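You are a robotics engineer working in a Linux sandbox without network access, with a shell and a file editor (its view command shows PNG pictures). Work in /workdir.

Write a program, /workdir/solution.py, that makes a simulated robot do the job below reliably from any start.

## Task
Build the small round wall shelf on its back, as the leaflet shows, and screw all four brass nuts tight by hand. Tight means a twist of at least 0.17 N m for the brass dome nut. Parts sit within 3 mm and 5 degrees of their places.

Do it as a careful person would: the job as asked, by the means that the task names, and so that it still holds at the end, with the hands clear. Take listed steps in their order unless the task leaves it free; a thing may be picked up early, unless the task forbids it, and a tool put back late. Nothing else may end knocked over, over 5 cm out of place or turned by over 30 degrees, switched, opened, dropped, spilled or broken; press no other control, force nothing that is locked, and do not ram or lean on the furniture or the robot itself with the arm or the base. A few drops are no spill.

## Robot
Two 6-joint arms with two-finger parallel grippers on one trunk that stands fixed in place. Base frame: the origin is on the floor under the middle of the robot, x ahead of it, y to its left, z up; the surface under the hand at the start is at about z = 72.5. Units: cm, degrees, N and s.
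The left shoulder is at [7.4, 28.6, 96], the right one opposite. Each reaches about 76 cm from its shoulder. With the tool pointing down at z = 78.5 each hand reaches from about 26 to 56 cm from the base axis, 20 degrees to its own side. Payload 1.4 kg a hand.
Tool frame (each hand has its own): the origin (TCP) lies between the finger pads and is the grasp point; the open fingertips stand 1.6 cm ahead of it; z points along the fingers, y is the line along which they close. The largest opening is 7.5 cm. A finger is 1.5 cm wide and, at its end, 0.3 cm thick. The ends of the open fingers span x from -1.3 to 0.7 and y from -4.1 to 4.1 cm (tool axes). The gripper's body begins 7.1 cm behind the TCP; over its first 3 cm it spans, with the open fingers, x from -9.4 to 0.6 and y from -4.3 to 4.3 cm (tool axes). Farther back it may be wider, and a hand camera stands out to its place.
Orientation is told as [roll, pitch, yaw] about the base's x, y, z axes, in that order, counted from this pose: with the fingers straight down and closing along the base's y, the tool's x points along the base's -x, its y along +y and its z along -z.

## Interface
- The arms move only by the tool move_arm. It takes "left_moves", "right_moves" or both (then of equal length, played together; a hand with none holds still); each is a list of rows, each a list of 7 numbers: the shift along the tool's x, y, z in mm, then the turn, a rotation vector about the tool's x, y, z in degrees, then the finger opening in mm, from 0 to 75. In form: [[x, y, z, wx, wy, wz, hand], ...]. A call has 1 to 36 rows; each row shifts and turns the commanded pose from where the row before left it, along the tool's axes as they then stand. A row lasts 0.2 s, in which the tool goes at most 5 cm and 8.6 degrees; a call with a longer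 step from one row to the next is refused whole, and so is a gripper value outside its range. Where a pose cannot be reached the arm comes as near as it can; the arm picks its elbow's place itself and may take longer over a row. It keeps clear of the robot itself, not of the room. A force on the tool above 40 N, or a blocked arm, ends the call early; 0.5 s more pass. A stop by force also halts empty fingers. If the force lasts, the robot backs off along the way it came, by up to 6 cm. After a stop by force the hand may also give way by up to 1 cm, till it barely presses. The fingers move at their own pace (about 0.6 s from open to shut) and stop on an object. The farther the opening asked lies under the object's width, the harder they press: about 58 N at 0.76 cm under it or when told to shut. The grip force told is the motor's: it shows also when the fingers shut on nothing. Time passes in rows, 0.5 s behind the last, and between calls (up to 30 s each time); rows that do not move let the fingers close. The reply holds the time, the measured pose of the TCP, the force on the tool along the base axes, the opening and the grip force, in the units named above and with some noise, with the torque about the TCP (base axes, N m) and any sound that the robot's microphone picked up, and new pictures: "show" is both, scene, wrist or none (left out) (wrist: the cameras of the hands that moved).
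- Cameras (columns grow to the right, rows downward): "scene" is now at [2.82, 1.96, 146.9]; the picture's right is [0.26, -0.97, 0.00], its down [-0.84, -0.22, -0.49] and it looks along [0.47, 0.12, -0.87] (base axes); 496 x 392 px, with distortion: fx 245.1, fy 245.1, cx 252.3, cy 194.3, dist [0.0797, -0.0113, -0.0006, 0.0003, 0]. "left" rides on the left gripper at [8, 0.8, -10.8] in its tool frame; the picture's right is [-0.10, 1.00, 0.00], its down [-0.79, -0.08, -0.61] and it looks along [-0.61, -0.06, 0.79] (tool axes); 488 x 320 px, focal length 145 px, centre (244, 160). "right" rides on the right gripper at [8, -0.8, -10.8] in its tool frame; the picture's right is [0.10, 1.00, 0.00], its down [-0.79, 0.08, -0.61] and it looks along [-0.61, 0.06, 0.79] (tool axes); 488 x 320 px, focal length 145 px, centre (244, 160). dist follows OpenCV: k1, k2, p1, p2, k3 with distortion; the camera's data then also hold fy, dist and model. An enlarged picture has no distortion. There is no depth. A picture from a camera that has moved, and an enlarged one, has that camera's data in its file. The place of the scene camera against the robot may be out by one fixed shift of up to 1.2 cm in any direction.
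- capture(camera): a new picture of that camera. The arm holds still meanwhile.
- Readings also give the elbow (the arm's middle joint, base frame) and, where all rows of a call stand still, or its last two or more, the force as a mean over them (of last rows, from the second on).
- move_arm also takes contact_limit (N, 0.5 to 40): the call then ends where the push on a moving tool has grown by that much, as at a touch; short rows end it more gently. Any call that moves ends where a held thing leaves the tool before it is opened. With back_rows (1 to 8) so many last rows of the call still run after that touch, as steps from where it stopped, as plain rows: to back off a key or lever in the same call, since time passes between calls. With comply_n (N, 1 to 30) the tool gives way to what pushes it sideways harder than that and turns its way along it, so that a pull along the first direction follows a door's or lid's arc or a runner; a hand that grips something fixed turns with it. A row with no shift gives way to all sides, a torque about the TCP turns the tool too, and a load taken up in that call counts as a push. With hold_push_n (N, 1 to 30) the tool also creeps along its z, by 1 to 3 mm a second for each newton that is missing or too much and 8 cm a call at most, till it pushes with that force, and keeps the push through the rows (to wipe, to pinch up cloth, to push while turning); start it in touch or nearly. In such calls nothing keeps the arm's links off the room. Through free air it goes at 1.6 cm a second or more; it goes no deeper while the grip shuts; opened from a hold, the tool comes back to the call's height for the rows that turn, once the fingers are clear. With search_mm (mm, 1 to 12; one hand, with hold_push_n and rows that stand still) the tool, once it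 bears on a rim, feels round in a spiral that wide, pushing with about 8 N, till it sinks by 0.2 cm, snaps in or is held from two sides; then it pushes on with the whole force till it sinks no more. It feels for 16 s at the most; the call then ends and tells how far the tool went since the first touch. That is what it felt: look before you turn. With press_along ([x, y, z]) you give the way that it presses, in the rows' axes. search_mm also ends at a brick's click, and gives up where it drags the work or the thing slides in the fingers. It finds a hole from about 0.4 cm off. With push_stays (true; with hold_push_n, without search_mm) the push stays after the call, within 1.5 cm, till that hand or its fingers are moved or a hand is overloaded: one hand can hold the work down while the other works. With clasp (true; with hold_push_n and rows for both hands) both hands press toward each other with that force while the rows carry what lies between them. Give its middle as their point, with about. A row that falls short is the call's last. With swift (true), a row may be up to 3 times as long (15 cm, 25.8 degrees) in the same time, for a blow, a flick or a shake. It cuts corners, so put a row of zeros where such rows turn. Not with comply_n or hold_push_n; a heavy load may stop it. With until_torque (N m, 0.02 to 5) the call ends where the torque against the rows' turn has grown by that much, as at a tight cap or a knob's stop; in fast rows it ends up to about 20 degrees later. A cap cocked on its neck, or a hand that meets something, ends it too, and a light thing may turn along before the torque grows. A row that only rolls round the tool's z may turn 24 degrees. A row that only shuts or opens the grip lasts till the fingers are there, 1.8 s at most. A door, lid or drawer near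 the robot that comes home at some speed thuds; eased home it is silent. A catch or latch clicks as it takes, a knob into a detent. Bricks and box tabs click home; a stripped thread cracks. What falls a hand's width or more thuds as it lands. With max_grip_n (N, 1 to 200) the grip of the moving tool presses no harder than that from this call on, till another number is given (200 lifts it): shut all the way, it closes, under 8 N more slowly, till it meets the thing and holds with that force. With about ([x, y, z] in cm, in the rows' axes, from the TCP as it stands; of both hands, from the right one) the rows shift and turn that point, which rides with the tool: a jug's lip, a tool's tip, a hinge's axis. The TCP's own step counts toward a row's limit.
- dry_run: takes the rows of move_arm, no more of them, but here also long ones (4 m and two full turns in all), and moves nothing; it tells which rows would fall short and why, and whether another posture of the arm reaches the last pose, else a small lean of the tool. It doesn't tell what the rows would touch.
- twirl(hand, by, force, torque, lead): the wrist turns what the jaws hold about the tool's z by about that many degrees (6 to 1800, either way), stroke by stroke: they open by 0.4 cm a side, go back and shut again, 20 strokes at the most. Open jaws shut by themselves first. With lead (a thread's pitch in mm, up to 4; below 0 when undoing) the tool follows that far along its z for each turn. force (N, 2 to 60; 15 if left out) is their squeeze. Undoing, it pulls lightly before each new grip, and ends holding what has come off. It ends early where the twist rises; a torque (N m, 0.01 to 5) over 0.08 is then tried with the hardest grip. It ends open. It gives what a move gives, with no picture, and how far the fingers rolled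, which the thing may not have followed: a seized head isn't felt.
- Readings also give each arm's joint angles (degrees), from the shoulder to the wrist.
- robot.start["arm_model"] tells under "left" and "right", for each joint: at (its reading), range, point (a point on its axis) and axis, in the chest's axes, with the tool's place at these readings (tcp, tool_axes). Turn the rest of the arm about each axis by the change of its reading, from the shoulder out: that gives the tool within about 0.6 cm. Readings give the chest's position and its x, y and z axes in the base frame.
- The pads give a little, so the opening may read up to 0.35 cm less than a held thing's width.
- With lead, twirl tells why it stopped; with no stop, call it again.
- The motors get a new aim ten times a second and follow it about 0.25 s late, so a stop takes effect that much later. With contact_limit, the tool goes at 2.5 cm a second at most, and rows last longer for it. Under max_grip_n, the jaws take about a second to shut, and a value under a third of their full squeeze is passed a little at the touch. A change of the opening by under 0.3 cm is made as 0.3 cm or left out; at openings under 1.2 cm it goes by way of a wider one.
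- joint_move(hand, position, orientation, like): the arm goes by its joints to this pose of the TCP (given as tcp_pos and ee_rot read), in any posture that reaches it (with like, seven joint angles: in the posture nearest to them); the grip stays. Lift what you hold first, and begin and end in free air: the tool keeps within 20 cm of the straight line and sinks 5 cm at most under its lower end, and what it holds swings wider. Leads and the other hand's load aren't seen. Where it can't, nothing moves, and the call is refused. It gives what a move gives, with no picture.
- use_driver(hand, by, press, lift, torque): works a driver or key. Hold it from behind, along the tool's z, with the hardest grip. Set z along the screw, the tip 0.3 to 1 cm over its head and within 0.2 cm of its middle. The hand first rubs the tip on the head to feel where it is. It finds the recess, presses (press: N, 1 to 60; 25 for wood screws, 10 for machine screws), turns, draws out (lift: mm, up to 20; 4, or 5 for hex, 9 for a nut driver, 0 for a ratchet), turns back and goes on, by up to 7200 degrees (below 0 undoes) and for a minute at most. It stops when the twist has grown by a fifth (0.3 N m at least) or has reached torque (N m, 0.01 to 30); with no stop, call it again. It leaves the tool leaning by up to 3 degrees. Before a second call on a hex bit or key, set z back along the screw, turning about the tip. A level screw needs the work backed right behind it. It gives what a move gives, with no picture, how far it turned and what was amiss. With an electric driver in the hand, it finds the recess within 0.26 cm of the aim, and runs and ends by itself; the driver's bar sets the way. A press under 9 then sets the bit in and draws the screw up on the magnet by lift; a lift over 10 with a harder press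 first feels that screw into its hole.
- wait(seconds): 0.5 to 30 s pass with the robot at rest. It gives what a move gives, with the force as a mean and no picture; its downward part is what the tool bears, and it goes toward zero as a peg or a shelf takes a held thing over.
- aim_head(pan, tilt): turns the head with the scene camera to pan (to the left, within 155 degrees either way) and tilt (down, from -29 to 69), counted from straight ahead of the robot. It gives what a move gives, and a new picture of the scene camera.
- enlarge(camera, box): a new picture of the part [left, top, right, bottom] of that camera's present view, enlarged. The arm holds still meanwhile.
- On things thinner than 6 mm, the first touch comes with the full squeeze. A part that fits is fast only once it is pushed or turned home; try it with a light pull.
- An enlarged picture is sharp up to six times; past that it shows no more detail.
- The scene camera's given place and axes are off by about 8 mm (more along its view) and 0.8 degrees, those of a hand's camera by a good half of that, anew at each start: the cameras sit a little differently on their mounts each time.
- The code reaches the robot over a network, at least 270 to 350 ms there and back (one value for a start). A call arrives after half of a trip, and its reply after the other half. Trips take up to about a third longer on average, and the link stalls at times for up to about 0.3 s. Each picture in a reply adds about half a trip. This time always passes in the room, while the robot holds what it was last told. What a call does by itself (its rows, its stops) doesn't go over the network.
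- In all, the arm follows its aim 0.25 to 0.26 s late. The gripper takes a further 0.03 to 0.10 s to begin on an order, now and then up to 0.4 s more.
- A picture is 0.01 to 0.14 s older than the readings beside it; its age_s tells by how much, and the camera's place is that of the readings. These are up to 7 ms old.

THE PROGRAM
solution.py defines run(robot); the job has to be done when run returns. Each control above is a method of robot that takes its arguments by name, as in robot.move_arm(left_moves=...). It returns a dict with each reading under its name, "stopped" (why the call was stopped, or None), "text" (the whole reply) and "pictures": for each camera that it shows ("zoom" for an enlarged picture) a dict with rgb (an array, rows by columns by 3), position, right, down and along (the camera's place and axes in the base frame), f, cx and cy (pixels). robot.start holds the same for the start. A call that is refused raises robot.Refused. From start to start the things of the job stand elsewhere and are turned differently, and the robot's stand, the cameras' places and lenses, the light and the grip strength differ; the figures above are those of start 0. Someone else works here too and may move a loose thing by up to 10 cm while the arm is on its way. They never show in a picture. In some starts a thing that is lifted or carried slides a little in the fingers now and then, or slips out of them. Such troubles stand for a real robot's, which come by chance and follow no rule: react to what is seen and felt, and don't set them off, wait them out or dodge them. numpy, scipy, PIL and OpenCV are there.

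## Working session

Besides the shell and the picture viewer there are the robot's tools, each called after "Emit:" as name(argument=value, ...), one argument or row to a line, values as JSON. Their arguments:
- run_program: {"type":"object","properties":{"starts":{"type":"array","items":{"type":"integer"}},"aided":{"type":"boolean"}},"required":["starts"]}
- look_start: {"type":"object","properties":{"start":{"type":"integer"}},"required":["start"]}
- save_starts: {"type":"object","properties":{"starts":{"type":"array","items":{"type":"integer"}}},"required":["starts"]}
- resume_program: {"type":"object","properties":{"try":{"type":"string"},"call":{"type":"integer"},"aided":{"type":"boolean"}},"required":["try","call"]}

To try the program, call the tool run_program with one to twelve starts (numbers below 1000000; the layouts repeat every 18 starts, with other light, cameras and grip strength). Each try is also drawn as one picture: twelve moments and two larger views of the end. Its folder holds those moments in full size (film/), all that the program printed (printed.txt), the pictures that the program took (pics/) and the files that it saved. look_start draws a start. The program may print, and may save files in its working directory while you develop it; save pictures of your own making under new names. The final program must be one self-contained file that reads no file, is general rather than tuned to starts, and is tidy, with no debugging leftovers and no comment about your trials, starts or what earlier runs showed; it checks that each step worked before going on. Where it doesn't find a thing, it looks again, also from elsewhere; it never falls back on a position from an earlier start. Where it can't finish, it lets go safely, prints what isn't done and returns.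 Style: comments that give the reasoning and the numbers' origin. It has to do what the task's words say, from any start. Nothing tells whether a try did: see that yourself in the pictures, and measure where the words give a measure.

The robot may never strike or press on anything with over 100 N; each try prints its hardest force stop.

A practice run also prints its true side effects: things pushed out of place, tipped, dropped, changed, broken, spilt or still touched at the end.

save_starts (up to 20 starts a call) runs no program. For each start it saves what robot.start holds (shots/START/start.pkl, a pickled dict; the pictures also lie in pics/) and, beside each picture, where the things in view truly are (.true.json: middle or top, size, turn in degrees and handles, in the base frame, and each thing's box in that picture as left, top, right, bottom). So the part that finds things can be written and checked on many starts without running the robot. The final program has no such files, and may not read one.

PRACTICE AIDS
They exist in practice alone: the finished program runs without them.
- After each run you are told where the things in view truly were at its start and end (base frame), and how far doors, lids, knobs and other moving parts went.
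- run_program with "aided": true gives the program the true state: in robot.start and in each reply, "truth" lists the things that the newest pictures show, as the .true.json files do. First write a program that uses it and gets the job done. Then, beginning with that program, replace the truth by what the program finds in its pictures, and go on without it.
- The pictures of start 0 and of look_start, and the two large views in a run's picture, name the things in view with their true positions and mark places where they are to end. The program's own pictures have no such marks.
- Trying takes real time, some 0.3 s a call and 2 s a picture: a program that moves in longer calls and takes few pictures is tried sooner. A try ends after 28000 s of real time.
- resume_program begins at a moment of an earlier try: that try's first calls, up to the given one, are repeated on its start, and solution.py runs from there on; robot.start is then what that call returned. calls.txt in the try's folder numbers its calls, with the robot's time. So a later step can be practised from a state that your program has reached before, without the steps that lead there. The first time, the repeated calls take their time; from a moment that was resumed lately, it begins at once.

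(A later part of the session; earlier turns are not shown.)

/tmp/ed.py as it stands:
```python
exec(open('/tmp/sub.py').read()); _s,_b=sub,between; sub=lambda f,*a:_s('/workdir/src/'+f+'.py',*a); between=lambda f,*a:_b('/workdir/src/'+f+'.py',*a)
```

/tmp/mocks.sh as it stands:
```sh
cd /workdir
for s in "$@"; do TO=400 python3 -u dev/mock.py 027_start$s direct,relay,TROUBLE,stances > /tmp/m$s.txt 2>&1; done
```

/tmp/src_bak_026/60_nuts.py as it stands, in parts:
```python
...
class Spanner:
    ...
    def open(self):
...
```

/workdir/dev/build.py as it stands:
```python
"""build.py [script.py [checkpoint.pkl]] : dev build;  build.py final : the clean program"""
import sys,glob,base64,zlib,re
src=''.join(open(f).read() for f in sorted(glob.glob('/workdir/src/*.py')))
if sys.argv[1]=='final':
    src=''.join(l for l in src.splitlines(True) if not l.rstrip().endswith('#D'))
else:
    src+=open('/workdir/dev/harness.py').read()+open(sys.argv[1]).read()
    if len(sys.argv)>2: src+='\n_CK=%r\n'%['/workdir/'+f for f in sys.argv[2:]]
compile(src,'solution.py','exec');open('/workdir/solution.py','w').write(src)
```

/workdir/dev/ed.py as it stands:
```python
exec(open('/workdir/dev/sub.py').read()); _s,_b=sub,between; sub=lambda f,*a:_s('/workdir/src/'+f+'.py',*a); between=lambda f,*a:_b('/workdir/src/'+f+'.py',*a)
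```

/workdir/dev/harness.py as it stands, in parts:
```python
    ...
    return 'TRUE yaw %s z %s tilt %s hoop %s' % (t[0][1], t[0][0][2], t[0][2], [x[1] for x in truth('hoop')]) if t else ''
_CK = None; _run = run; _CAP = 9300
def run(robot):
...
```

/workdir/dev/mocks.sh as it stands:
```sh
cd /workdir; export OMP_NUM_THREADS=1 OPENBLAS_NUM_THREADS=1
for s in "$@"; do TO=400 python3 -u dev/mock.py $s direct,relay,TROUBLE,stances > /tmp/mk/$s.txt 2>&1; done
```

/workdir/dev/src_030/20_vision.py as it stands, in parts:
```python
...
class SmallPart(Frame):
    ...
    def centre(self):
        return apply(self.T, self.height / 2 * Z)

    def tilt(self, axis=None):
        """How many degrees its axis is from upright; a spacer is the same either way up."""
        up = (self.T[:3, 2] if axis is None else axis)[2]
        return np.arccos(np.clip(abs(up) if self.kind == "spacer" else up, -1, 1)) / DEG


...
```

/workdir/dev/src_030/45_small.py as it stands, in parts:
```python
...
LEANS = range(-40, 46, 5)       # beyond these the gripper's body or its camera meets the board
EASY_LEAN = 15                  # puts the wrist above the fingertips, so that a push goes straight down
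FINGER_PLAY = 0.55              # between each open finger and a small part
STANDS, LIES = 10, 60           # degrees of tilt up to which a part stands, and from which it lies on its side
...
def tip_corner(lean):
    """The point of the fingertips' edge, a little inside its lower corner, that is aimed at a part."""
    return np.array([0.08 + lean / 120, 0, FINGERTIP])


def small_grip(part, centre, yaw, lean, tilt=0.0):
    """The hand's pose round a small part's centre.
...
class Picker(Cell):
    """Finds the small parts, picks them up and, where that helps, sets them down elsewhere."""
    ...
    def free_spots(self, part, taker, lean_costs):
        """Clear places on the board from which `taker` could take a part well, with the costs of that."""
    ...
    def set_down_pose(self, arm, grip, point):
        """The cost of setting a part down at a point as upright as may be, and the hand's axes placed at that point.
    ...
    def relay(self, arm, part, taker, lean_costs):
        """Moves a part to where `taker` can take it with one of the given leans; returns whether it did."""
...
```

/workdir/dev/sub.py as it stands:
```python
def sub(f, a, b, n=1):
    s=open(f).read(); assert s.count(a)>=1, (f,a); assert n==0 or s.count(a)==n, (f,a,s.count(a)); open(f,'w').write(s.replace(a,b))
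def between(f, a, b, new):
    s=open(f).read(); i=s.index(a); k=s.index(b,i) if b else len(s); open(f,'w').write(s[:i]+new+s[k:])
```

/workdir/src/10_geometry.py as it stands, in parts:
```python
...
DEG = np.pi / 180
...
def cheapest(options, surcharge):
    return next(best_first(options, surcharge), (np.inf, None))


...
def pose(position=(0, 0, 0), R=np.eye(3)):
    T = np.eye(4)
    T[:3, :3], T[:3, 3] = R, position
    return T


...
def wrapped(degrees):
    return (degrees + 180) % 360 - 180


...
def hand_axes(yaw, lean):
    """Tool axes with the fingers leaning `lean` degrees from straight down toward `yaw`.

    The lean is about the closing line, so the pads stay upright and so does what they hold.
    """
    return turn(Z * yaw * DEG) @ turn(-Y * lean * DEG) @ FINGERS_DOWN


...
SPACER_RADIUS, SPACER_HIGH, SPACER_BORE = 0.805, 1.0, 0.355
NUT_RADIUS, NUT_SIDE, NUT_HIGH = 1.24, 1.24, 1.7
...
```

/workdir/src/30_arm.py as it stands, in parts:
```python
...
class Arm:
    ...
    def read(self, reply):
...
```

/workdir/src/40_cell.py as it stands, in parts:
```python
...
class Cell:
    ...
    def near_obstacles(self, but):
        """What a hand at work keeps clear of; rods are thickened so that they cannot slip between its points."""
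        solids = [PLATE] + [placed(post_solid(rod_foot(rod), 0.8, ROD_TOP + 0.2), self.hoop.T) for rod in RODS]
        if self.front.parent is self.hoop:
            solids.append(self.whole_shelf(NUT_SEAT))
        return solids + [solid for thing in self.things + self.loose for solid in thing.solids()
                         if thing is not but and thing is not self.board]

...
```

```bash
cd /workdir; cat > /tmp/e4.py <<'E'
exec(open('/workdir/dev/ed.py').read())
between('45_small','def small_grip(','class Picker(Cell):','''def small_grip(part, centre, yaw, lean, depth=None):
    """The hand's pose with the fingertips so far below a small part's centre.

    If no depth is given, they end about 1.5 mm above a standing part's underside.
    """
    R = hand_axes(yaw, lean)
    return pose(centre - (part.height / 2 - 0.27 if depth is None else depth) * Z - R @ tip_corner(lean), R)


class Grip:
    """A way to hold a small part: the hand's yaw and lean, the width between the fingers, and their depth."""

    def __init__(self, part, yaw, lean, width, depth):
        self.part, self.yaw, self.lean, self.width, self.depth = part, yaw, lean, width, depth
        self.opening = width + 2 * FINGER_PLAY

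    @property
    def T(self):
        return small_grip(self.part, self.part.centre, self.yaw, self.lean, self.depth)


''')
between('45_small','        if tilt < STANDS:\n            ways','        obstacles = self.near_obstacles(part)\n        return best_first','''        across = 2 * part.radius
        if tilt < STANDS:
            ways = [(0, outward + k, across, None) for k in range(-165, 180, 15)]
        elif tilt < LIES:
            # It rests on some edge, so the fingers go only just past its middle. They will turn it square to them.
            ways = [(60 * abs(np.sin(k * DEG)), toward + k, across + 0.7 * abs(np.sin(k * DEG)), 0.2)
                    for k in range(-180, 180, 15)]
        else:
            # By its round side, well past its middle, or else by its ends; flat ends need less depth.
            ends = [(120, NUT_HIGH, 0.45)] if part.kind == "nut" else [(120, SPACER_HIGH, 0.45), (130, SPACER_HIGH, 0)]
            ways = [(cost, toward + k, width, depth) for k in (-90, 0, 90, 180)
                    for cost, width, depth in (ends if k % 180 else [(0, across, 0.45)])]
        options = [(cost + lean_cost + abs(wrapped(yaw - outward)) / 4, Grip(part, yaw, lean, width, depth))
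                   for cost, yaw, width, depth in ways for lean, lean_cost in lean_costs.items()]
''')
between('45_small','    def relay(self','        _, T = self.set_down_pose(arm, grip, best_spot','''    def relay(self, arm, part, taker, lean_costs):
        """Moves a part to where `taker` can take it with one of the given leans; returns whether it did.

        A part that does not stand, or can be taken only awkwardly, is first stood up well within this arm's reach.
        """
        def best_spot(grip):
            return cheapest(spots, lambda point: self.set_down_pose(arm, grip, point)[0])

        # For standing a part up, the side from which it is taken matters as well as the lean.
        stands = part.tilt() < STANDS
        grips = [way for lean in LEANS for way in itertools.islice(
            self.grips(arm, part, {lean: abs(lean - EASY_LEAN) / 2}), 1 if stands else 3)]
        for purpose in [(taker, lean_costs)] * int(stands) + [(arm, {EASY_LEAN: 0})]:
            spots = self.free_spots(part, *purpose)
            cost, grip = cheapest(sorted(grips, key=lambda way: way[0])[:16], lambda grip: best_spot(grip)[0])
            if grip is not None:
                break
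        else:
            return False
''')
E
python3 /tmp/e4.py; grep -n "small_grip(" src/*.py | cut -c1-170; (time sh dev/mocks.sh 3 21 39 & sh dev/mocks.sh 4 34 52; wait); for s in 3 21 39 4 34 52; do echo == $s; grep "relay\|TROUBLE\|LEFT\|Error" /tmp/mk/$s.txt | cut -c1-300; done
```

```text
src/45_small.py:19:def small_grip(part, centre, yaw, lean, depth=None):
src/45_small.py:37:        return small_grip(self.part, self.part.centre, self.yaw, self.lean, self.depth)
src/45_small.py:90:                    small_grip(part, part.centre + lift * Z + beyond * X, liked + swing, lean))
src/50_job.py:363:            poses = [small_grip(part, part.centre + lift * Z, yaw, lean) for lift in (0, 3.5)]
src/60_nuts.py:23:        self.around = small_grip(nut, (NUT_SIDE / 2 + 0.3) * Z, 0, lean)
== 3
   relay right yaw -63 lean 5 cost 44 to [ 26.  -19.2  73.4] [ 0.02  0.08 -1.  ] set-down 16 room 1.33 [ 33.08  19.43 141.69  15.06  86.77 -40.14] pick [ 26.1 -36.5  73.9] room 0.96 [-23.01  17.05 145.55  13.56  93.21  39.82] spots [0, 2, 4, 4, 5, 6, 6, 8]
   relay right yaw 3 lean -20 cost 415 to [ 42.8 -28.8  73.4] [ 0.17  0.01 -0.98] set-down 255 room 1.47 [  1.85  36.93 108.79  24.29  90.    -0.  ] pick [ 22.6 -31.2  73.2] room 0.58 [ -1.43  34.46 129.6   35.88  91.52  -4.16] spots [-8, -7, -6, -6, -6, -6, -5, -5]
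   relay right yaw -28 lean 5 cost 36 to [ 26.  -19.2  73.4] [ 0.05  0.07 -1.  ] set-down 21 room 1.15 [ 31.63  19.94 140.87  14.72  87.76 -26.61] pick [ 30.   -35.5   73.97] room 0.92 [-14.5   23.16 135.66  16.32  91.16  13.38] spots [4, 6, 6, 8, 10, 11, 11, 16]
LEFT [] least camera room 0.8112474902121818 ('right', array([ -1.43,  35.86, 130.6 ,  35.  ,  92.26,  -4.14]), array([ 18.67, -32.1 ,  87.19]))
== 21
   relay right yaw -63 lean 5 cost 43 to [ 26.  -19.2  73.4] [ 0.02  0.08 -1.  ] set-down 16 room 1.33 [ 35.59  22.23 141.75  10.64  87.73 -39.29] pick [ 26.1 -36.5  73.9] room 0.96 [-26.76  20.65 144.12   9.52  93.12  35.24] spots [0, 2, 4, 4, 5, 6, 6, 8]
   relay right yaw 3 lean -20 cost 415 to [ 42.8 -28.8  73.4] [ 0.17  0.01 -0.98] set-down 255 room 1.47 [  1.33  38.75 108.49  21.59  90.38  -1.63] pick [ 22.6 -31.2  73.2] room 0.58 [ -2.51  37.87 128.99  31.77  92.57  -6.04] spots [-8, -7, -6, -6, -6, -6, -5, -5]
   relay right yaw -28 lean 5 cost 35 to [ 26.  -19.2  73.4] [ 0.05  0.07 -1.  ] set-down 20 room 1.15 [ 33.73  22.81 140.7   10.57  88.61 -26.22] pick [ 30.   -35.5   73.97] room 0.92 [-16.71  26.2  134.38  13.05  91.36  10.36] spots [4, 6, 6, 8, 10, 11, 11, 16]
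LEFT [] least camera room 1.187752271886307 ('right', array([ -2.51,  39.26, 129.06,  31.07,  93.04,  -6.01]), array([ 19.48, -32.86,  85.31]))
== 39
   relay right yaw -63 lean 0 cost 46 to [ 26.  -19.2  73.4] [ 0.  0. -1.] set-down 19 room 1.17 [ 35.1   23.15 137.56  19.92  89.96 -25.97] pick [ 26.1 -36.5  73.9] room 1.03 [-24.44  20.11 141.98  18.42  89.78  35.04] spots [0, 2, 4, 4, 5, 6, 8, 9]
   relay right yaw 3 lean -20 cost 415 to [ 42.8 -28.8  73.4] [ 0.17  0.01 -0.98] set-down 255 room 1.47 [  3.49  36.25 110.75  23.82  89.89  -1.64] pick [ 22.6 -31.2  73.2] room 0.58 [ -0.03  34.04 130.81  35.47  91.63  -5.8 ] spots [-8, -7, -6, -6, -6, -6, -5, -5]
   relay right yaw -28 lean 5 cost 37 to [ 26.  -19.2  73.4] [ 0.05  0.07 -1.  ] set-down 22 room 1.15 [ 33.59  19.57 142.36  14.17  87.68 -27.44] pick [ 30.   -35.5   73.97] room 0.92 [-13.26  22.74 136.66  16.2   90.99  11.25] spots [4, 6, 8, 9, 10, 11, 13, 16]
LEFT [] least camera room 0.8144739540674735 ('right', array([-13.26,  23.98, 137.56,  15.82,  90.99,  11.25]), array([ 20.49, -31.7 ,  84.92]))
== 4
   relay right yaw -12 lean -30 cost 41 to [ 42.6 -26.2  73.4] [-0.18  0.47 -0.87] set-down 19 room 1.67 [-11.21  57.81  84.22  55.05  64.95  54.04] pick [ 21.   -25.2   73.97] room 0.87 [  4.32  40.72 124.77  43.47  81.8   14.45] spots [-9, -9, -9, -9, -9, -9, -7, -7]
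   relay right yaw 6 lean 10 cost 41 to [ 35.4 -16.6  73.4] [ 0.17  0.03 -0.98] set-down 13 room 1.21 [ 23.91  31.03 121.18  18.1   92.47  14.2 ] pick [ 42.6  -26.2   74.02] room 1.11 [  5.92  38.01 108.33  23.67  89.99  -0.01] spots [24, 24, 25, 31, 38, 40, 40, 45]
LEFT [] least camera room 0.8278034748904268 ('left', array([70.2 , 67.25, 57.01, 32.43, 90.  ,  0.01]), array([ 21.61, -10.95,  80.4 ]))
== 34
   relay right yaw 54 lean -15 cost 62 to [ 40.2 -18.8  73.4] [-0.26 -0.01 -0.97] set-down 33 room 0.82 [13.77 54.28 79.11 61.29 87.96 10.11] pick [ 22.3 -16.6  73.9] room 0.59 [ 42.8   30.67 127.8   36.09  93.48 -11.48] spots [-6, -6, -5, -4, -4, -4, -4, -4]
   relay right yaw 0 lean -20 cost 83 to [ 42.6 -26.   73.4] [-0.23  0.6  -0.77] set-down 40 room 1.33 [-15.49  61.96  76.82  67.38  59.93  45.6 ] pick [ 17.84 -20.3   73.72] room 0.41 [ 20.96  27.06 140.16  31.25  83.69  19.53] spots [-10, -9, -9, -9, -8, -8, -7, -7]
   relay right yaw 6 lean 15 cost 27 to [ 35.4 -11.6  73.4] [ 0.26  0.01 -0.97] set-down 15 room 1.24 [ 30.83  27.41 125.03  14.44  97.42  27.5 ] pick [ 42.6  -26.    74.02] room 2.51 [  4.41  30.86 118.55  15.42  90.17  -2.06] spots [12, 13, 32, 40, 46, 63]
LEFT [] least camera room 0.10969472743876008 ('right', array([ 23.84,   7.81, 141.83,  36.38,  85.86,   8.59]), array([ 14.11, -24.71,  91.99]))
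== 52
   relay right yaw 69 lean 0 cost 65 to [ 35.4 -11.6  73.4] [ 0.  0. -1.] set-down 19 room 1.03 [30.23 44.21 97.53 36.89 90.8  -1.75] pick [ 22.3 -16.6  73.9] room 0.43 [ 40.81  22.18 137.59  19.5   90.51 -28.79] spots [6, 7, 7, 8, 9, 10, 10, 10]
   relay right yaw 0 lean -20 cost 83 to [ 42.6 -26.   73.4] [-0.23  0.6  -0.77] set-down 40 room 1.33 [-13.    68.77  67.03  67.7   61.16  49.41] pick [ 17.84 -20.3   73.72] room 0.41 [ 20.64  31.23 134.12  32.09  84.79  19.9 ] spots [-10, -9, -9, -9, -8, -8, -7, -7]
   relay right yaw 6 lean 15 cost 29 to [ 35.4 -11.6  73.4] [ 0.26  0.01 -0.97] set-down 15 room 1.24 [ 30.21  32.89 117.66  14.33  97.87  27.66] pick [ 42.6  -26.    74.02] room 2.51 [  5.34  37.15 109.86  16.59  90.47  -1.05] spots [9, 10, 12, 14, 16, 20, 22, 25]
LEFT [] least camera room 0.5118550385010394 ('right', array([ 20.65,  32.45, 135.05,  31.72,  84.79,  19.9 ]), array([ 15.67, -22.03,  87.1 ]))
real	3m35.947s
user	3m31.372s
sys	0m0.164s
```

```bash
cd /workdir; (sh dev/mocks.sh 56 61 62 64 65 66 & sh dev/mocks.sh 67 71 69 59 63 68; wait); for s in 56 61 62 64 65 66 67 71 69 59 63 68; do echo "== $s $(grep -c relay /tmp/mk/$s.txt) relays"; grep "TROUBLE\|LEFT\|Error" /tmp/mk/$s.txt | cut -c1-200; done
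```

```text
== 56 4 relays
LEFT [] least camera room 1.2752762421864396 ('right', array([ 10.73,  27.59, 139.21,   5.89,  94.02,   8.91]), array([ 20.63, -26.49,  82.11]))
== 61 3 relays
LEFT [] least camera room 1.230663810563648 ('right', array([  3.32,  14.31, 135.76,  43.15,  88.61,   0.98]), array([ 16.82, -29.86,  93.26]))
== 62 2 relays
LEFT [] least camera room 2.4551769805841346 ('left', array([ 69.24,  64.17,  56.49,  21.25,  79.35, -10.91]), array([ 25.19, -15.05,  81.95]))
== 64 3 relays
LEFT [] least camera room 1.0154878861588479 ('right', array([ 21.84,  22.91, 142.91,  24.7 ,  93.69, -29.19]), array([ 19.33, -32.2 ,  87.32]))
== 65 1 relays
LEFT [] least camera room 0.3849787751886211 ('right', array([-22.76,   8.69, 148.03,   1.07,  96.19,  12.93]), array([ 20.37, -34.48,  84.87]))
== 66 4 relays
LEFT [] least camera room 2.7552168619770576 ('right', array([ -2.42,  25.15, 141.69,  -1.08,  90.2 ,  -1.77]), array([ 22.14, -31.96,  81.32]))
== 67 2 relays
LEFT [] least camera room 0.446063864399715 ('left', array([ 70.56,  67.22,  55.84,  37.06,  83.65, -12.77]), array([ 23.17, -10.25,  81.02]))
== 71 2 relays
LEFT [] least camera room 5.398083750032814 ('right', array([ 27.11,  11.41, 133.4 ,  10.08,  90.22,  -1.91]), array([ 25.04, -21.61,  88.06]))
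== 69 3 relays
LEFT [] least camera room 0.4790298984152308 ('right', array([ -4.55,   7.5 , 158.7 ,  12.04,  99.35,  82.56]), array([ 21.92, -20.13,  84.51]))
== 59 2 relays
LEFT [] least camera room 0.07800768948667525 ('right', array([ -1.87,  21.67, 142.68,   8.74,  89.93,   0.53]), array([ 19.34, -31.14,  83.91]))
== 63 3 relays
LEFT [] least camera room 1.9823494496451026 ('right', array([ 21.91,  20.98, 141.86,   5.54,  85.92, -13.28]), array([ 21.5 , -27.22,  83.37]))
== 68 2 relays
LEFT [] least camera room 0.41671544574169417 ('right', array([  9.78,  24.42, 143.12,   4.38, 100.16,  30.76]), array([ 20.16, -22.87,  81.8 ]))
```

```bash
cd /workdir; rm -rf dev/src_030; cp -r src dev/src_031; python3 dev/build.py dev/s1.py; wc -l solution.py; ls runs | tail -3; tail -12 solution.py
```

```text
2449 solution.py
028_start39
029_start38
030_start0
        if 'upgrade' in globals(): upgrade(job)
    try: dev_run(_R, job)
    except Exception: print(_tb.format_exc()); note(_tb.format_exc())
def upgrade(j):
    for a in j.arms: a.stopped = ''
    if not hasattr(j, 'nuts'): j.nuts = {r: s.nut for r, s in getattr(j, 'spanners', {}).items()}
    if not hasattr(j, 'unchecked'): j.unchecked = []
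    j.mishaps = Trouble, ValueError, getattr(j.robot, 'Refused', Trouble)
def dev_run(robot, j):
    if j is None: return _run(robot)
    left = j.build()
    j.clear_hands(); print('LEFT', left)
```

```bash
cd /workdir; sed -i 's/_CAP = 9300/_CAP = 11000/' dev/harness.py; python3 dev/build.py dev/s1.py
```

```text
(no output)
```

Emit:
run_program(
  starts=[56,57,58,61,62,64,65,66,67,69,70,71],
  aided=true,
)

```text
start 56: the program ran to its end; ended at 89 s after 67 calls; force stops 0; side effects: none; picture: runs/031_start56/film.png
truly, at the start (base frame, cm): front hoop middle [50.5, 38.0, 75.6], turned -90.0 degrees; long drilled plank middle [50.5, -23.5, 78.4], turned 180.0 degrees; short drilled plank middle [50.5, -17.0, 78.4], turned 180.0 degrees; white spacer middle [42.3, -30.8, 73.9], turned 126.0 degrees; white spacer middle [31.9, -25.1, 73.2], turned -87.0 degrees; white spacer middle [39.5, -26.5, 73.9], turned 134.0 degrees; brass dome nut middle [40.0, -35.5, 74.2], turned 90.0 degrees; brass dome nut middle [47.0, -35.5, 74.2], turned 90.0 degrees; brass dome nut middle [54.0, -35.5, 74.2], turned 90.0 degrees; brass dome nut middle [58.7, -34.7, 74.2], turned -133.0 degrees; back hoop middle [50.5, 4.0, 80.2], turned -90.0 degrees; hoop shelf job board middle [50.5, 8.0, 74.0], turned -90.0 degrees
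truly, at the end (base frame, cm): front hoop middle [50.5, 38.0, 75.6], turned -90.0 degrees; long drilled plank middle [50.5, -23.5, 78.4], turned 180.0 degrees; short drilled plank middle [50.5, -17.0, 78.4], turned 180.0 degrees; white spacer middle [42.3, -30.8, 73.9], turned 126.0 degrees; white spacer middle [31.9, -25.1, 73.2], turned -87.0 degrees; white spacer middle [39.5, -26.5, 73.9], turned 134.0 degrees; white spacer middle [65.3, -26.2, 73.9], turned 89.0 degrees; brass dome nut middle [40.0, -35.5, 74.2], turned 90.0 degrees; brass dome nut middle [47.0, -35.5, 74.2], turned 90.0 degrees; brass dome nut middle [54.0, -35.5, 74.2], turned 90.0 degrees; brass dome nut middle [58.7, -34.7, 74.2], turned -133.0 degrees
the long plank: no grip on it is in reach
the long plank: no grip on it is in reach
the long plank: no grip on it is in reach
the long plank: no grip on it is in reach
the long plank: no grip on it is in reach
the long plank: no grip on it is in reach
Not done: the long plank, the short plank, the far right spacer, the near right spacer, the far left spacer, the near left spacer, the front hoop, the far right nut, the near right nut, the far left nut, the near left nut, the last check of the nuts

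start 57: the program ran to its end; ended at 2761 s after 1296 calls; force stops 0; side effects: none; picture: runs/031_start57/film.png
truly, at the start (base frame, cm): front hoop middle [40.5, 38.0, 75.6], turned -90.0 degrees; long drilled plank middle [40.5, -23.5, 78.4], turned 180.0 degrees; short drilled plank middle [40.5, -17.0, 78.4], turned 180.0 degrees; white spacer middle [26.1, -36.5, 73.9], turned 71.0 degrees; white spacer middle [22.6, -31.2, 73.2], turned 93.0 degrees; white spacer middle [34.7, -28.8, 73.9], turned 112.0 degrees; brass dome nut middle [30.0, -35.5, 74.2], turned 90.0 degrees; brass dome nut middle [36.3, -33.5, 74.2], turned 148.0 degrees; brass dome nut middle [44.0, -35.5, 74.2], turned 90.0 degrees; brass dome nut middle [51.0, -35.5, 74.2], turned 90.0 degrees; back hoop middle [40.5, 4.0, 80.2], turned -90.0 degrees; hoop shelf job board middle [40.5, 8.0, 74.0], turned -90.0 degrees
truly, at the end (base frame, cm): front hoop middle [40.3, 3.9, 85.7], turned -90.0 degrees; long drilled plank middle [45.3, 3.8, 79.3], turned -90.0 degrees; short drilled plank middle [33.4, 4.0, 79.3], turned -90.0 degrees; white spacer middle [45.3, -7.2, 84.8], turned -25.0 degrees; white spacer middle [45.3, 15.1, 84.8], turned -153.0 degrees; white spacer middle [33.3, 13.3, 84.8], turned 84.0 degrees; white spacer middle [33.3, -5.5, 84.8], turned 154.0 degrees; brass dome nut middle [45.3, 15.1, 87.0], turned -56.0 degrees; brass dome nut middle [33.3, -5.5, 87.0], turned -85.0 degrees; brass dome nut middle [33.3, 13.3, 87.0], turned -159.0 degrees; brass dome nut middle [45.3, -7.3, 87.0], turned -154.0 degrees
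the last check of the nuts: one does not show on its rod
the last check of the nuts: one does not show on its rod
The shelf is built and its four nuts are tight.

start 58: the program ran to its end; ended at 2676 s after 1256 calls; force stops 0; side effects: none; picture: runs/031_start58/film.png
truly, at the start (base frame, cm): front hoop middle [35.5, 43.0, 75.6], turned -90.0 degrees; long drilled plank middle [35.5, -18.5, 78.4], turned 180.0 degrees; short drilled plank middle [35.5, -12.0, 78.4], turned 180.0 degrees; white spacer middle [28.9, -24.6, 73.9], turned 67.0 degrees; white spacer middle [25.2, -23.3, 73.9], turned 180.0 degrees; white spacer middle [36.0, -25.3, 73.9], turned 101.0 degrees; white spacer middle [35.1, -21.6, 73.9], turned -82.0 degrees; brass dome nut middle [21.0, -25.2, 74.2], turned -130.0 degrees; brass dome nut middle [27.8, -31.3, 74.2], turned 164.0 degrees; brass dome nut middle [39.0, -30.5, 74.2], turned 90.0 degrees; brass dome nut middle [46.0, -30.5, 74.2], turned 90.0 degrees; back hoop middle [35.5, 9.0, 80.2], turned -90.0 degrees; hoop shelf job board middle [35.5, 13.0, 74.0], turned -90.0 degrees; checked duster middle [66.5, -22.7, 74.6], its own corners [[64.1, -24.3, 72.6], [69.2, -14.0, 72.6], [69.1, -18.6, 76.9], [57.9, -33.7, 72.6]], 21% lying open
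truly, at the end (base frame, cm): front hoop middle [35.1, 9.9, 85.7], turned -86.0 degrees; long drilled plank middle [40.1, 10.3, 79.3], turned -87.0 degrees; short drilled plank middle [28.1, 9.6, 79.3], turned -87.0 degrees; white spacer middle [40.8, -0.9, 84.8], turned 135.0 degrees; white spacer middle [28.7, 0.2, 84.8], turned -44.0 degrees; brass dome nut middle [27.6, 18.9, 87.0], turned -112.0 degrees; brass dome nut middle [39.5, 21.4, 87.0], turned -50.0 degrees; brass dome nut middle [28.7, 0.1, 87.0], turned -127.0 degrees; brass dome nut middle [40.8, -1.0, 87.0], turned -166.0 degrees
the last check of the nuts: one does not show on its rod
the last check of the nuts: one does not show on its rod
The shelf is built and its four nuts are tight.

start 61: the program ran to its end; ended at 2855 s after 1284 calls; force stops 0; side effects: none; picture: runs/031_start61/film.png
truly, at the start (base frame, cm): front hoop middle [35.5, 43.0, 75.6], turned -90.0 degrees; long drilled plank middle [35.5, -18.5, 78.4], turned 180.0 degrees; short drilled plank middle [35.5, -12.0, 78.4], turned 180.0 degrees; white spacer middle [49.1, -26.2, 73.9], turned 63.0 degrees; white spacer middle [39.7, -24.0, 73.9], turned 57.0 degrees; white spacer middle [28.9, -25.3, 73.9], turned -64.0 degrees; white spacer middle [35.8, -24.5, 73.9], turned 85.0 degrees; brass dome nut middle [20.6, -28.4, 74.2], turned 166.0 degrees; brass dome nut middle [30.3, -29.4, 74.2], turned 110.0 degrees; brass dome nut middle [39.0, -30.5, 74.2], turned 90.0 degrees; brass dome nut middle [46.0, -30.5, 74.2], turned 90.0 degrees; back hoop middle [35.5, 9.0, 80.2], turned -90.0 degrees; hoop shelf job board middle [35.5, 13.0, 74.0], turned -90.0 degrees; orange t-shirt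 middle [66.8, 2.4, 75.7], its own corners (two of the hem, then the upper outer ends) [[58.9, 2.0, 72.6], [66.1, 2.8, 72.6], [71.7, -7.4, 72.6], [61.3, 10.1, 72.6]], the middle of its top edge [75.2, 0.2, 73.0], 21% lying open; checked duster middle [66.5, -22.7, 74.6], its own corners [[64.1, -24.3, 72.6], [69.2, -14.0, 72.6], [69.1, -18.6, 76.9], [57.9, -33.7, 72.6]], 21% lying open
truly, at the end (base frame, cm): front hoop middle [35.3, 9.1, 85.7], turned -90.0 degrees; long drilled plank middle [40.2, 9.0, 79.3], turned -90.0 degrees; short drilled plank middle [28.2, 9.0, 79.3], turned -90.0 degrees; white spacer middle [28.3, -0.4, 84.8], turned 110.0 degrees; white spacer middle [40.3, -2.1, 84.8], turned 109.0 degrees; brass dome nut middle [40.2, 20.3, 87.0], turned -146.0 degrees; brass dome nut middle [28.2, 18.4, 87.0], turned -152.0 degrees; brass dome nut middle [28.3, -0.4, 87.0], turned -136.0 degrees; brass dome nut middle [40.3, -2.1, 87.0], turned -154.0 degrees
the last check of the nuts: one does not show on its rod
the last check of the nuts: one does not show on its rod
The shelf is built and its four nuts are tight.

start 62: the program ran to its end; ended at 9651 s after 3581 calls; force stops 1, the hardest at 77 N; side effects: none; picture: runs/031_start62/film.png
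truly, at the start (base frame, cm): front hoop middle [40.5, 38.0, 75.6], turned -90.0 degrees; long drilled plank middle [40.5, -23.5, 78.4], turned 180.0 degrees; short drilled plank middle [40.5, -17.0, 78.4], turned 180.0 degrees; white spacer middle [50.7, -26.5, 73.9], turned 70.0 degrees; white spacer middle [46.8, -27.3, 73.9], turned -30.0 degrees; white spacer middle [40.4, -32.0, 73.9], turned -41.0 degrees; brass dome nut middle [25.6, -28.6, 74.2], turned 115.0 degrees; brass dome nut middle [35.8, -33.9, 74.2], turned -166.0 degrees; brass dome nut middle [44.0, -35.5, 74.2], turned 90.0 degrees; brass dome nut middle [49.7, -35.6, 74.2], turned 67.0 degrees; back hoop middle [40.5, 4.0, 80.2], turned -90.0 degrees; hoop shelf job board middle [40.5, 8.0, 74.0], turned -90.0 degrees; checked duster middle [71.5, -27.7, 74.6], its own corners [[69.1, -29.3, 72.6], [74.2, -19.0, 72.6], [74.1, -23.6, 76.9], [62.9, -38.7, 72.6]], 21% lying open
truly, at the end (base frame, cm): front hoop middle [40.3, 4.1, 85.7], turned -89.0 degrees; long drilled plank middle [45.3, 4.2, 79.3], turned -89.0 degrees; short drilled plank middle [33.3, 4.1, 79.3], turned -89.0 degrees; brass dome nut middle [45.2, 15.4, 87.0], turned -81.0 degrees; brass dome nut middle [33.4, -5.3, 87.0], turned -87.0 degrees; brass dome nut middle [43.3, -5.2, 74.2], turned 68.0 degrees; brass dome nut middle [45.4, -7.0, 87.0], turned 176.0 degrees
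the near right nut: a part slipped out of the fingers
the near right nut: the part or the back hoop is not where it was
the near left nut: a part slipped out of the fingers
the near left nut: no nut could be picked up
the near left nut: no nut could be picked up
the near left nut: no nut could be picked up
the near left nut: no nut could be picked up
the near left nut: no nut could be picked up
Not done: the near left nut, the last check of the nuts

start 64: the program ran to its end; ended at 2727 s after 1238 calls; force stops 0; side effects: none; picture: runs/031_start64/film.png
truly, at the start (base frame, cm): front hoop middle [35.5, 43.0, 75.6], turned -90.0 degrees; long drilled plank middle [35.5, -18.5, 78.4], turned 180.0 degrees; short drilled plank middle [35.5, -12.0, 78.4], turned 180.0 degrees; white spacer middle [32.4, -25.7, 73.9], turned -167.0 degrees; white spacer middle [45.5, -25.8, 73.9], turned 34.0 degrees; white spacer middle [20.7, -32.0, 73.9], turned -67.0 degrees; white spacer middle [28.1, -23.9, 73.9], turned 74.0 degrees; brass dome nut middle [21.9, -27.4, 74.2], turned 58.0 degrees; brass dome nut middle [32.0, -30.5, 74.2], turned 90.0 degrees; brass dome nut middle [39.0, -30.5, 74.2], turned 90.0 degrees; brass dome nut middle [46.0, -30.5, 74.2], turned 90.0 degrees; back hoop middle [35.5, 9.0, 80.2], turned -90.0 degrees; hoop shelf job board middle [35.5, 13.0, 74.0], turned -90.0 degrees; checked duster middle [66.5, -22.7, 74.6], its own corners [[64.1, -24.3, 72.6], [69.2, -14.0, 72.6], [69.1, -18.6, 76.9], [57.9, -33.7, 72.6]], 21% lying open; orange t-shirt middle [66.8, 2.4, 75.7], its own corners (two of the hem, then the upper outer ends) [[58.9, 2.0, 72.6], [66.1, 2.8, 72.6], [71.7, -7.4, 72.6], [61.3, 10.1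, 72.6]], the middle of its top edge [75.2, 0.2, 73.0], 21% lying open
truly, at the end (base frame, cm): front hoop middle [35.4, 9.2, 85.7], turned -88.0 degrees; long drilled plank middle [40.4, 9.4, 79.3], turned -89.0 degrees; short drilled plank middle [28.3, 9.0, 79.3], turned -89.0 degrees; white spacer middle [28.5, -0.4, 84.8], turned -123.0 degrees; white spacer middle [40.6, -1.8, 84.8], turned 65.0 degrees; white spacer middle [28.2, 18.5, 84.8], turned -66.0 degrees; brass dome nut middle [40.1, 20.5, 87.0], turned 130.0 degrees; brass dome nut middle [28.2, 18.4, 87.0], turned 156.0 degrees; brass dome nut middle [40.6, -1.9, 87.0], turned -155.0 degrees; brass dome nut middle [28.6, -0.4, 87.0], turned -140.0 degrees
the last check of the nuts: one does not show on its rod
the last check of the nuts: one does not show on its rod
The shelf is built and its four nuts are tight.

start 65: the program ran to its end; ended at 2850 s after 1294 calls; force stops 0; side effects: none; picture: runs/031_start65/film.png
truly, at the start (base frame, cm): front hoop middle [35.5, 33.0, 75.6], turned -90.0 degrees; long drilled plank middle [35.5, -28.5, 78.4], turned -180.0 degrees; short drilled plank middle [35.5, -22.0, 78.4], turned -180.0 degrees; white spacer middle [20.2, -32.1, 73.9], turned 100.0 degrees; white spacer middle [36.4, -32.8, 73.9], turned -103.0 degrees; white spacer middle [51.5, -36.4, 73.9], turned 5.0 degrees; brass dome nut middle [27.5, -37.4, 74.2], turned -79.0 degrees; brass dome nut middle [32.0, -40.5, 74.2], turned 90.0 degrees; brass dome nut middle [38.1, -40.6, 74.2], turned -123.0 degrees; brass dome nut middle [42.8, -39.5, 74.2], turned -176.0 degrees; back hoop middle [35.5, -1.0, 80.2], turned -90.0 degrees; hoop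 shelf job board middle [35.5, 3.0, 74.0], turned -90.0 degrees
truly, at the end (base frame, cm): front hoop middle [35.5, -1.2, 85.7], turned -88.0 degrees; long drilled plank middle [40.5, -1.0, 79.3], turned -89.0 degrees; short drilled plank middle [28.6, -1.3, 79.3], turned -89.0 degrees; white spacer middle [40.2, 10.1, 84.8], turned 113.0 degrees; white spacer middle [28.8, -10.8, 84.8], turned -67.0 degrees; white spacer middle [40.8, -12.2, 84.8], turned 43.0 degrees; brass dome nut middle [28.2, 8.0, 87.0], turned 118.0 degrees; brass dome nut middle [40.2, 10.1, 87.0], turned 151.0 degrees; brass dome nut middle [28.7, -10.8, 87.0], turned -11.0 degrees; brass dome nut middle [40.8, -12.2, 87.0], turned -58.0 degrees; dragonfly plaque middle [47.5, 80.0, 76.9], turned -94.0 degrees
the last check of the nuts: one does not show on its rod
the last check of the nuts: one does not show on its rod
The shelf is built and its four nuts are tight.

start 66: the program ran to its end; ended at 2975 s after 1450 calls; force stops 0; side effects: none; picture: runs/031_start66/film.png
truly, at the start (base frame, cm): front hoop middle [50.5, 43.0, 75.6], turned -90.0 degrees; long drilled plank middle [50.5, -18.5, 78.4], turned 180.0 degrees; short drilled plank middle [50.5, -12.0, 78.4], turned 180.0 degrees; white spacer middle [43.1, -21.7, 73.9], turned -40.0 degrees; white spacer middle [36.6, -30.2, 73.9], turned 13.0 degrees; brass dome nut middle [40.6, -28.6, 74.2], turned 63.0 degrees; brass dome nut middle [47.0, -30.5, 74.2], turned 90.0 degrees; brass dome nut middle [51.1, -30.5, 74.2], turned -162.0 degrees; brass dome nut middle [61.0, -30.5, 74.2], turned 90.0 degrees; back hoop middle [50.5, 9.0, 80.2], turned -90.0 degrees; hoop shelf job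 board middle [50.5, 13.0, 74.0], turned -90.0 degrees
truly, at the end (base frame, cm): front hoop middle [50.0, 9.0, 85.7], turned -91.0 degrees; long drilled plank middle [54.9, 9.0, 79.3], turned -91.0 degrees; short drilled plank middle [43.0, 9.1, 79.3], turned -91.0 degrees; white spacer middle [42.8, -0.3, 84.8], turned 53.0 degrees; white spacer middle [55.3, 20.1, 84.8], turned 9.0 degrees; white spacer middle [54.8, -2.3, 84.8], turned -165.0 degrees; brass dome nut middle [43.2, 18.5, 87.0], turned -151.0 degrees; brass dome nut middle [54.8, -2.3, 87.0], turned 147.0 degrees; brass dome nut middle [42.8, -0.3, 87.0], turned -58.0 degrees; brass dome nut middle [55.2, 20.1, 87.0], turned -154.0 degrees
the far right nut: the part or the back hoop is not where it was
the last check of the nuts: one does not show on its rod
the last check of the nuts: one does not show on its rod
The shelf is built and its four nuts are tight.

start 67: the program ran to its end; ended at 2506 s after 1160 calls; force stops 1, the hardest at 52 N; side effects: none; picture: runs/031_start67/film.png
truly, at the start (base frame, cm): front hoop middle [40.5, 43.0, 75.6], turned -90.0 degrees; long drilled plank middle [40.5, -18.5, 78.4], turned -180.0 degrees; short drilled plank middle [40.5, -12.0, 78.4], turned -180.0 degrees; white spacer middle [24.1, -23.5, 73.9], turned 147.0 degrees; white spacer middle [47.7, -21.4, 73.9], turned 72.0 degrees; white spacer middle [46.5, -26.9, 73.9], turned -164.0 degrees; white spacer middle [35.7, -24.5, 73.9], turned -127.0 degrees; brass dome nut middle [27.0, -32.0, 74.2], turned 123.0 degrees; brass dome nut middle [34.6, -31.1, 74.2], turned -13.0 degrees; brass dome nut middle [44.0, -30.5, 74.2], turned 90.0 degrees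; brass dome nut middle [51.0, -30.5, 74.2], turned 90.0 degrees; back hoop middle [40.5, 9.0, 80.2], turned -90.0 degrees; hoop shelf job board middle [40.5, 13.0, 74.0], turned -90.0 degrees; orange t-shirt middle [71.8, 2.5, 75.7], its own corners (two of the hem, then the upper outer ends) [[63.9, 2.0, 72.6], [71.1, 2.9, 72.6], [76.7, -7.4, 72.6], [66.3, 10.1, 72.6]], the middle of its top edge [80.2, 0.2, 73.0], 21% lying open
truly, at the end (base frame, cm): front hoop middle [40.3, 9.0, 85.7], turned -90.0 degrees; long drilled plank middle [45.2, 8.9, 79.3], turned -90.0 degrees; short drilled plank middle [33.2, 8.9, 79.3], turned -90.0 degrees; white spacer middle [33.3, 18.4, 84.8], turned -149.0 degrees; brass dome nut middle [50.0, 14.2, 74.2], turned 12.0 degrees; brass dome nut middle [33.3, -0.4, 87.0], turned 106.0 degrees; brass dome nut middle [32.8, 2.7, 87.3], turned 78.0 degrees; brass dome nut middle [45.3, -2.2, 87.0], turned -170.0 degrees
the near right nut: the part or the back hoop is not where it was
the near right nut: the part or the back hoop is not where it was
the near right nut: the part or the back hoop is not where it was
the far left nut: the part or the back hoop is not where it was
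the far left nut: no nut could be picked up
the far left nut: no nut could be picked up
the far left nut: no nut could be picked up
the far left nut: no nut could be picked up
the far left nut: no nut could be picked up
Not done: the far left nut, the near left nut, the last check of the nuts

start 69: the program ran to its end; ended at 2734 s after 1241 calls; force stops 0; side effects: none; picture: runs/031_start69/film.png
truly, at the start (base frame, cm): front hoop middle [35.5, 38.0, 75.6], turned -90.0 degrees; long drilled plank middle [35.5, -23.5, 78.4], turned 180.0 degrees; short drilled plank middle [35.5, -17.0, 78.4], turned 180.0 degrees; white spacer middle [26.3, -33.4, 73.9], turned -149.0 degrees; white spacer middle [35.5, -29.8, 73.9], turned 173.0 degrees; white spacer middle [23.3, -29.6, 73.9], turned 13.0 degrees; white spacer middle [42.4, -27.9, 73.9], turned -54.0 degrees; brass dome nut middle [21.0, -37.0, 74.2], turned -70.0 degrees; brass dome nut middle [32.0, -35.5, 74.2], turned 90.0 degrees; brass dome nut middle [39.0, -35.5, 74.2], turned 90.0 degrees; brass dome nut middle [43.8, -34.9, 74.2], turned -70.0 degrees; back hoop middle [35.5, 4.0, 80.2], turned -90.0 degrees; hoop shelf job board middle [35.5, 8.0, 74.0], turned -90.0 degrees; checked duster middle [66.5, -27.7, 74.6], its own corners [[64.1, -29.3, 72.6], [69.2, -19.0, 72.6], [69.1, -23.6, 76.9], [57.9, -38.7, 72.6]], 21% lying open; orange t-shirt middle [66.8, -2.6, 75.7], its own corners (two of the hem, then the upper outer ends) [[58.9, -3.0, 72.6], [66.1, -2.2, 72.6], [71.7, -12.4, 72.6], [61.3, 5.1, 72.6]], the middle of its top edge [75.2, -4.8, 73.0], 21% lying open
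truly, at the end (base frame, cm): front hoop middle [35.5, 4.0, 85.7], turned -90.0 degrees; long drilled plank middle [40.5, 4.1, 79.3], turned -90.0 degrees; short drilled plank middle [28.4, 4.1, 79.3], turned -90.0 degrees; white spacer middle [40.5, -7.2, 84.8], turned -155.0 degrees; white spacer middle [28.5, -5.4, 84.8], turned -12.0 degrees; brass dome nut middle [28.4, 13.4, 87.0], turned 14.0 degrees; brass dome nut middle [40.4, 15.2, 87.0], turned -180.0 degrees; brass dome nut middle [40.5, -7.2, 87.0], turned -152.0 degrees; brass dome nut middle [28.5, -5.4, 87.0], turned 59.0 degrees; dragonfly plaque middle [47.5, 85.0, 76.9], turned -94.0 degrees
the last check of the nuts: one does not show on its rod
the last check of the nuts: one does not show on its rod
The shelf is built and its four nuts are tight.

start 70: the program ran to its end; ended at 10126 s after 3569 calls; force stops 0; side effects: none; picture: runs/031_start70/film.png
truly, at the start (base frame, cm): front hoop middle [35.5, 48.0, 75.6], turned -90.0 degrees; long drilled plank middle [35.5, -13.5, 78.4], turned -180.0 degrees; short drilled plank middle [35.5, -7.0, 78.4], turned -180.0 degrees; white spacer middle [35.9, -19.2, 73.9], turned 83.0 degrees; white spacer middle [22.3, -16.6, 73.9], turned -66.0 degrees; white spacer middle [45.3, -16.6, 73.9], turned -116.0 degrees; white spacer middle [43.8, -20.2, 73.9], turned -87.0 degrees; brass dome nut middle [17.7, -20.3, 73.9], turned -25.0 degrees; brass dome nut middle [32.0, -25.5, 74.2], turned 90.0 degrees; brass dome nut middle [39.0, -25.5, 74.2], turned 90.0 degrees; brass dome nut middle [45.6, -24.2, 74.2], turned 126.0 degrees; back hoop middle [35.5, 14.0, 80.2], turned -90.0 degrees; hoop shelf job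 board middle [35.5, 18.0, 74.0], turned -90.0 degrees; orange t-shirt middle [66.8, 7.4, 75.7], its own corners (two of the hem, then the upper outer ends) [[58.9, 7.0, 72.6], [66.1, 7.8, 72.6], [71.7, -2.4, 72.6], [61.3, 15.1, 72.6]], the middle of its top edge [75.2, 5.2, 73.0], 21% lying open; checked duster middle [66.5, -17.7, 74.6], its own corners [[64.1, -19.3, 72.6], [69.2, -9.0, 72.6], [69.1, -13.6, 76.9], [57.9, -28.7, 72.6]], 21% lying open
truly, at the end (base frame, cm): front hoop middle [35.4, 14.0, 85.7], turned -90.0 degrees; long drilled plank middle [40.4, 14.0, 79.3], turned -90.0 degrees; short drilled plank middle [28.4, 14.0, 79.3], turned -90.0 degrees; white spacer middle [40.4, 25.1, 84.8], turned -40.0 degrees; brass dome nut middle [17.7, -20.2, 73.8], turned -26.0 degrees; brass dome nut middle [40.4, 25.2, 87.0], turned -134.0 degrees; brass dome nut middle [28.4, 4.6, 87.0], turned -141.0 degrees; brass dome nut middle [40.4, 2.8, 87.0], turned -132.0 degrees; back hoop middle [35.4, 14.0, 80.2], turned -90.0 degrees; hoop shelf job board middle [35.5, 18.0, 74.0], turned -90.0 degrees
the near left nut: no nut could be picked up
the near left nut: no nut could be picked up
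the near left nut: no nut could be picked up
the near left nut: no nut could be picked up
the near left nut: no nut could be picked up
Traceback (most recent call last):
  File "solution.py", line 2439, in run
    try: dev_run(_R, job)
         ~~~~~~~^^^^^^^^^
  File "solution.py", line 2447, in dev_run
    if j is None: return _run(robot)
                         ~~~~^^^^^^^
  File "solution.py", line 2353, in run
    left = job.build()
  File "solution.py", line 2339, in build
    while steps and self.attempt(*steps[0]):
                    ~~~~~~~~~~~~^^^^^^^^^^^
  File "solution.py", line 2328, in attempt
    action(*arguments)
    ~~~~~~^^^^^^^^^^^^
  File "solution.py", line 2255, in fit_nut
    lean = self.fetch_for(arm, "nut", stances)
  File "solution.py", line 2071, in fetch_for
    return self.fetch(arm, kind, {lean: stance[0] - least for lean, stance in stances.items()}).lean
           ~~~~~~~~~~^^^^^^^^^^^^^^^^^^^^^^^^^^^^^^^^^^^^^^^^^^^^^^^^^^^^^^^^^^^^^^^^^^^^^^^^^^
  File "solution.py", line 1650, in fetch
    options = [(part, direct(part)[0]) for part in self.candidates(kind)]
                                                   ~~~~~~~~~~~~~~~^^^^^^
  File "solution.py", line 1518, in candidates
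    for _ in self.searches():
             ~~~~~~~~~~~~~^^
  File "solution.py", line 1508, in searches
    if self.view_from_above(arm, point):
       ~~~~~~~~~~~~~~~~~~~~^^^^^^^^^^^^
  File "solution.py", line 1482, in view_from_above
    self.travel(arm, arm.solve(T))
    ~~~~~~~~~~~^^^^^^^^^^^^^^^^^^^
  File "solution.py", line 1376, in travel
    if arm.follow(self.route(arm, goal, GUARD_ROOM + more)):
       ~~~~~~~~~~^^^^^^^^^^^^^^^^^^^^^^^^^^^^^^^^^^^^^^^^^^
  File "solution.py", line 974, in follow
    done = self.play(commands + commands[-1:] * 3 + [self.resting(path[-1])], **options)
  File "solution.py", line 935, in play
    reply = self.robot.move_arm(**{self.side + "_moves": rows[first:first + 36]}, **options)
  File "solution.py", line 2398, in g
    if _time.time() - _T0 > _CAP: raise RuntimeError('dev time cap')
                                  ^^^^^^^^^^^^^^^^^^^^^^^^^^^^^^^^^^
RuntimeError: dev time cap

start 71: the program ran to its end; ended at 9813 s after 3739 calls; force stops 0; side effects: none; picture: runs/031_start71/film.png
truly, at the start (base frame, cm): front hoop middle [45.5, 43.0, 75.6], turned -90.0 degrees; long drilled plank middle [45.5, -18.5, 78.4], turned 180.0 degrees; short drilled plank middle [45.5, -12.0, 78.4], turned 180.0 degrees; white spacer middle [52.1, -24.3, 73.9], turned 90.0 degrees; white spacer middle [30.6, -25.8, 73.9], turned -121.0 degrees; white spacer middle [58.5, -24.2, 73.9], turned 79.0 degrees; white spacer middle [46.3, -15.4, 73.9], turned 153.0 degrees; brass dome nut middle [31.4, -30.4, 74.2], turned 49.0 degrees; brass dome nut middle [39.0, -23.5, 74.2], turned 62.0 degrees; brass dome nut middle [49.0, -30.5, 74.2], turned 90.0 degrees; brass dome nut middle [56.0, -30.5, 74.2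], turned 90.0 degrees; back hoop middle [45.5, 9.0, 80.2], turned -90.0 degrees; hoop shelf job board middle [45.5, 13.0, 74.0], turned -90.0 degrees
truly, at the end (base frame, cm): front hoop middle [45.3, 9.1, 85.7], turned -91.0 degrees; long drilled plank middle [50.2, 8.9, 79.3], turned -92.0 degrees; short drilled plank middle [38.2, 9.2, 79.3], turned -91.0 degrees; white spacer middle [38.6, 18.6, 84.8], turned 177.0 degrees; white spacer middle [50.6, 20.1, 84.8], turned -62.0 degrees; white spacer middle [50.0, -2.3, 84.8], turned 103.0 degrees; white spacer middle [38.1, -0.1, 84.8], turned 174.0 degrees; brass dome nut middle [52.5, 15.4, 74.6], turned -17.0 degrees; brass dome nut middle [50.6, 20.1, 87.0], turned -167.0 degrees; brass dome nut middle [38.1, -0.2, 87.0], turned -147.0 degrees; brass dome nut middle [50.0, -2.3, 87.0], turned 171.0 degrees; orange t-shirt middle [76.8, 2.4, 75.7], its own corners (two of the hem, then the upper outer ends) [[68.9, 2.0, 72.6], [76.1, 2.8, 72.6], [81.7, -7.4, 72.6], [71.3, 10.1, 72.6]], the middle of its top edge [85.2, 0.2, 73.0], 21% lying open; checked duster middle [76.5, -22.7, 74.6], its own corners [[74.1, -24.3, 72.6], [79.2, -14.0, 72.6], [79.1, -18.6, 76.9], [67.9, -33.7, 72.6]], 21% lying open; back hoop middle [45.3, 9.0, 80.2], turned -91.0 degrees; hoop shelf job board middle [45.5, 13.0, 74.0], turned -90.0 degrees
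the far left nut: the part or the back hoop is not where it was
the far left nut: a part slipped out of the fingers
the near left nut: no nut could be picked up
the near left nut: no nut could be picked up
the near left nut: no nut could be picked up
the near left nut: no nut could be picked up
the near left nut: no nut could be picked up
Traceback (most recent call last):
  File "solution.py", line 2439, in run
    try: dev_run(_R, job)
         ~~~~~~~^^^^^^^^^
  File "solution.py", line 2447, in dev_run
    if j is None: return _run(robot)
                         ~~~~^^^^^^^
  File "solution.py", line 2353, in run
    left = job.build()
  File "solution.py", line 2339, in build
    while steps and self.attempt(*steps[0]):
                    ~~~~~~~~~~~~^^^^^^^^^^^
  File "solution.py", line 2328, in attempt
    action(*arguments)
    ~~~~~~^^^^^^^^^^^^
  File "solution.py", line 2255, in fit_nut
    lean = self.fetch_for(arm, "nut", stances)
  File "solution.py", line 2071, in fetch_for
    return self.fetch(arm, kind, {lean: stance[0] - least for lean, stance in stances.items()}).lean
           ~~~~~~~~~~^^^^^^^^^^^^^^^^^^^^^^^^^^^^^^^^^^^^^^^^^^^^^^^^^^^^^^^^^^^^^^^^^^^^^^^^^^
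  File "solution.py", line 1650, in fetch
    options = [(part, direct(part)[0]) for part in self.candidates(kind)]
                                                   ~~~~~~~~~~~~~~~^^^^^^
  File "solution.py", line 1518, in candidates
    for _ in self.searches():
             ~~~~~~~~~~~~~^^
  File "solution.py", line 1509, in searches
    picture = self.photo(arm, [point], 11)
  File "solution.py", line 2419, in _photo2
    p = _photo(self, *a, **k); open('pic%04d.pkl' % _R.calls, 'wb').write(_dumps(p)); return p
  File "solution.py", line 1123, in photo
    data = self.robot.enlarge(camera="scene" if arm is None else arm.side, box=box)["pictures"]["zoom"]
           ~~~~~~~~~~~~~~~~~~^^^^^^^^^^^^^^^^^^^^^^^^^^^^^^^^^^^^^^^^^^^^^^^^^^^^^^
  File "solution.py", line 2398, in g
    if _time.time() - _T0 > _CAP: raise RuntimeError('dev time cap')
                                  ^^^^^^^^^^^^^^^^^^^^^^^^^^^^^^^^^^
RuntimeError: dev time cap
```

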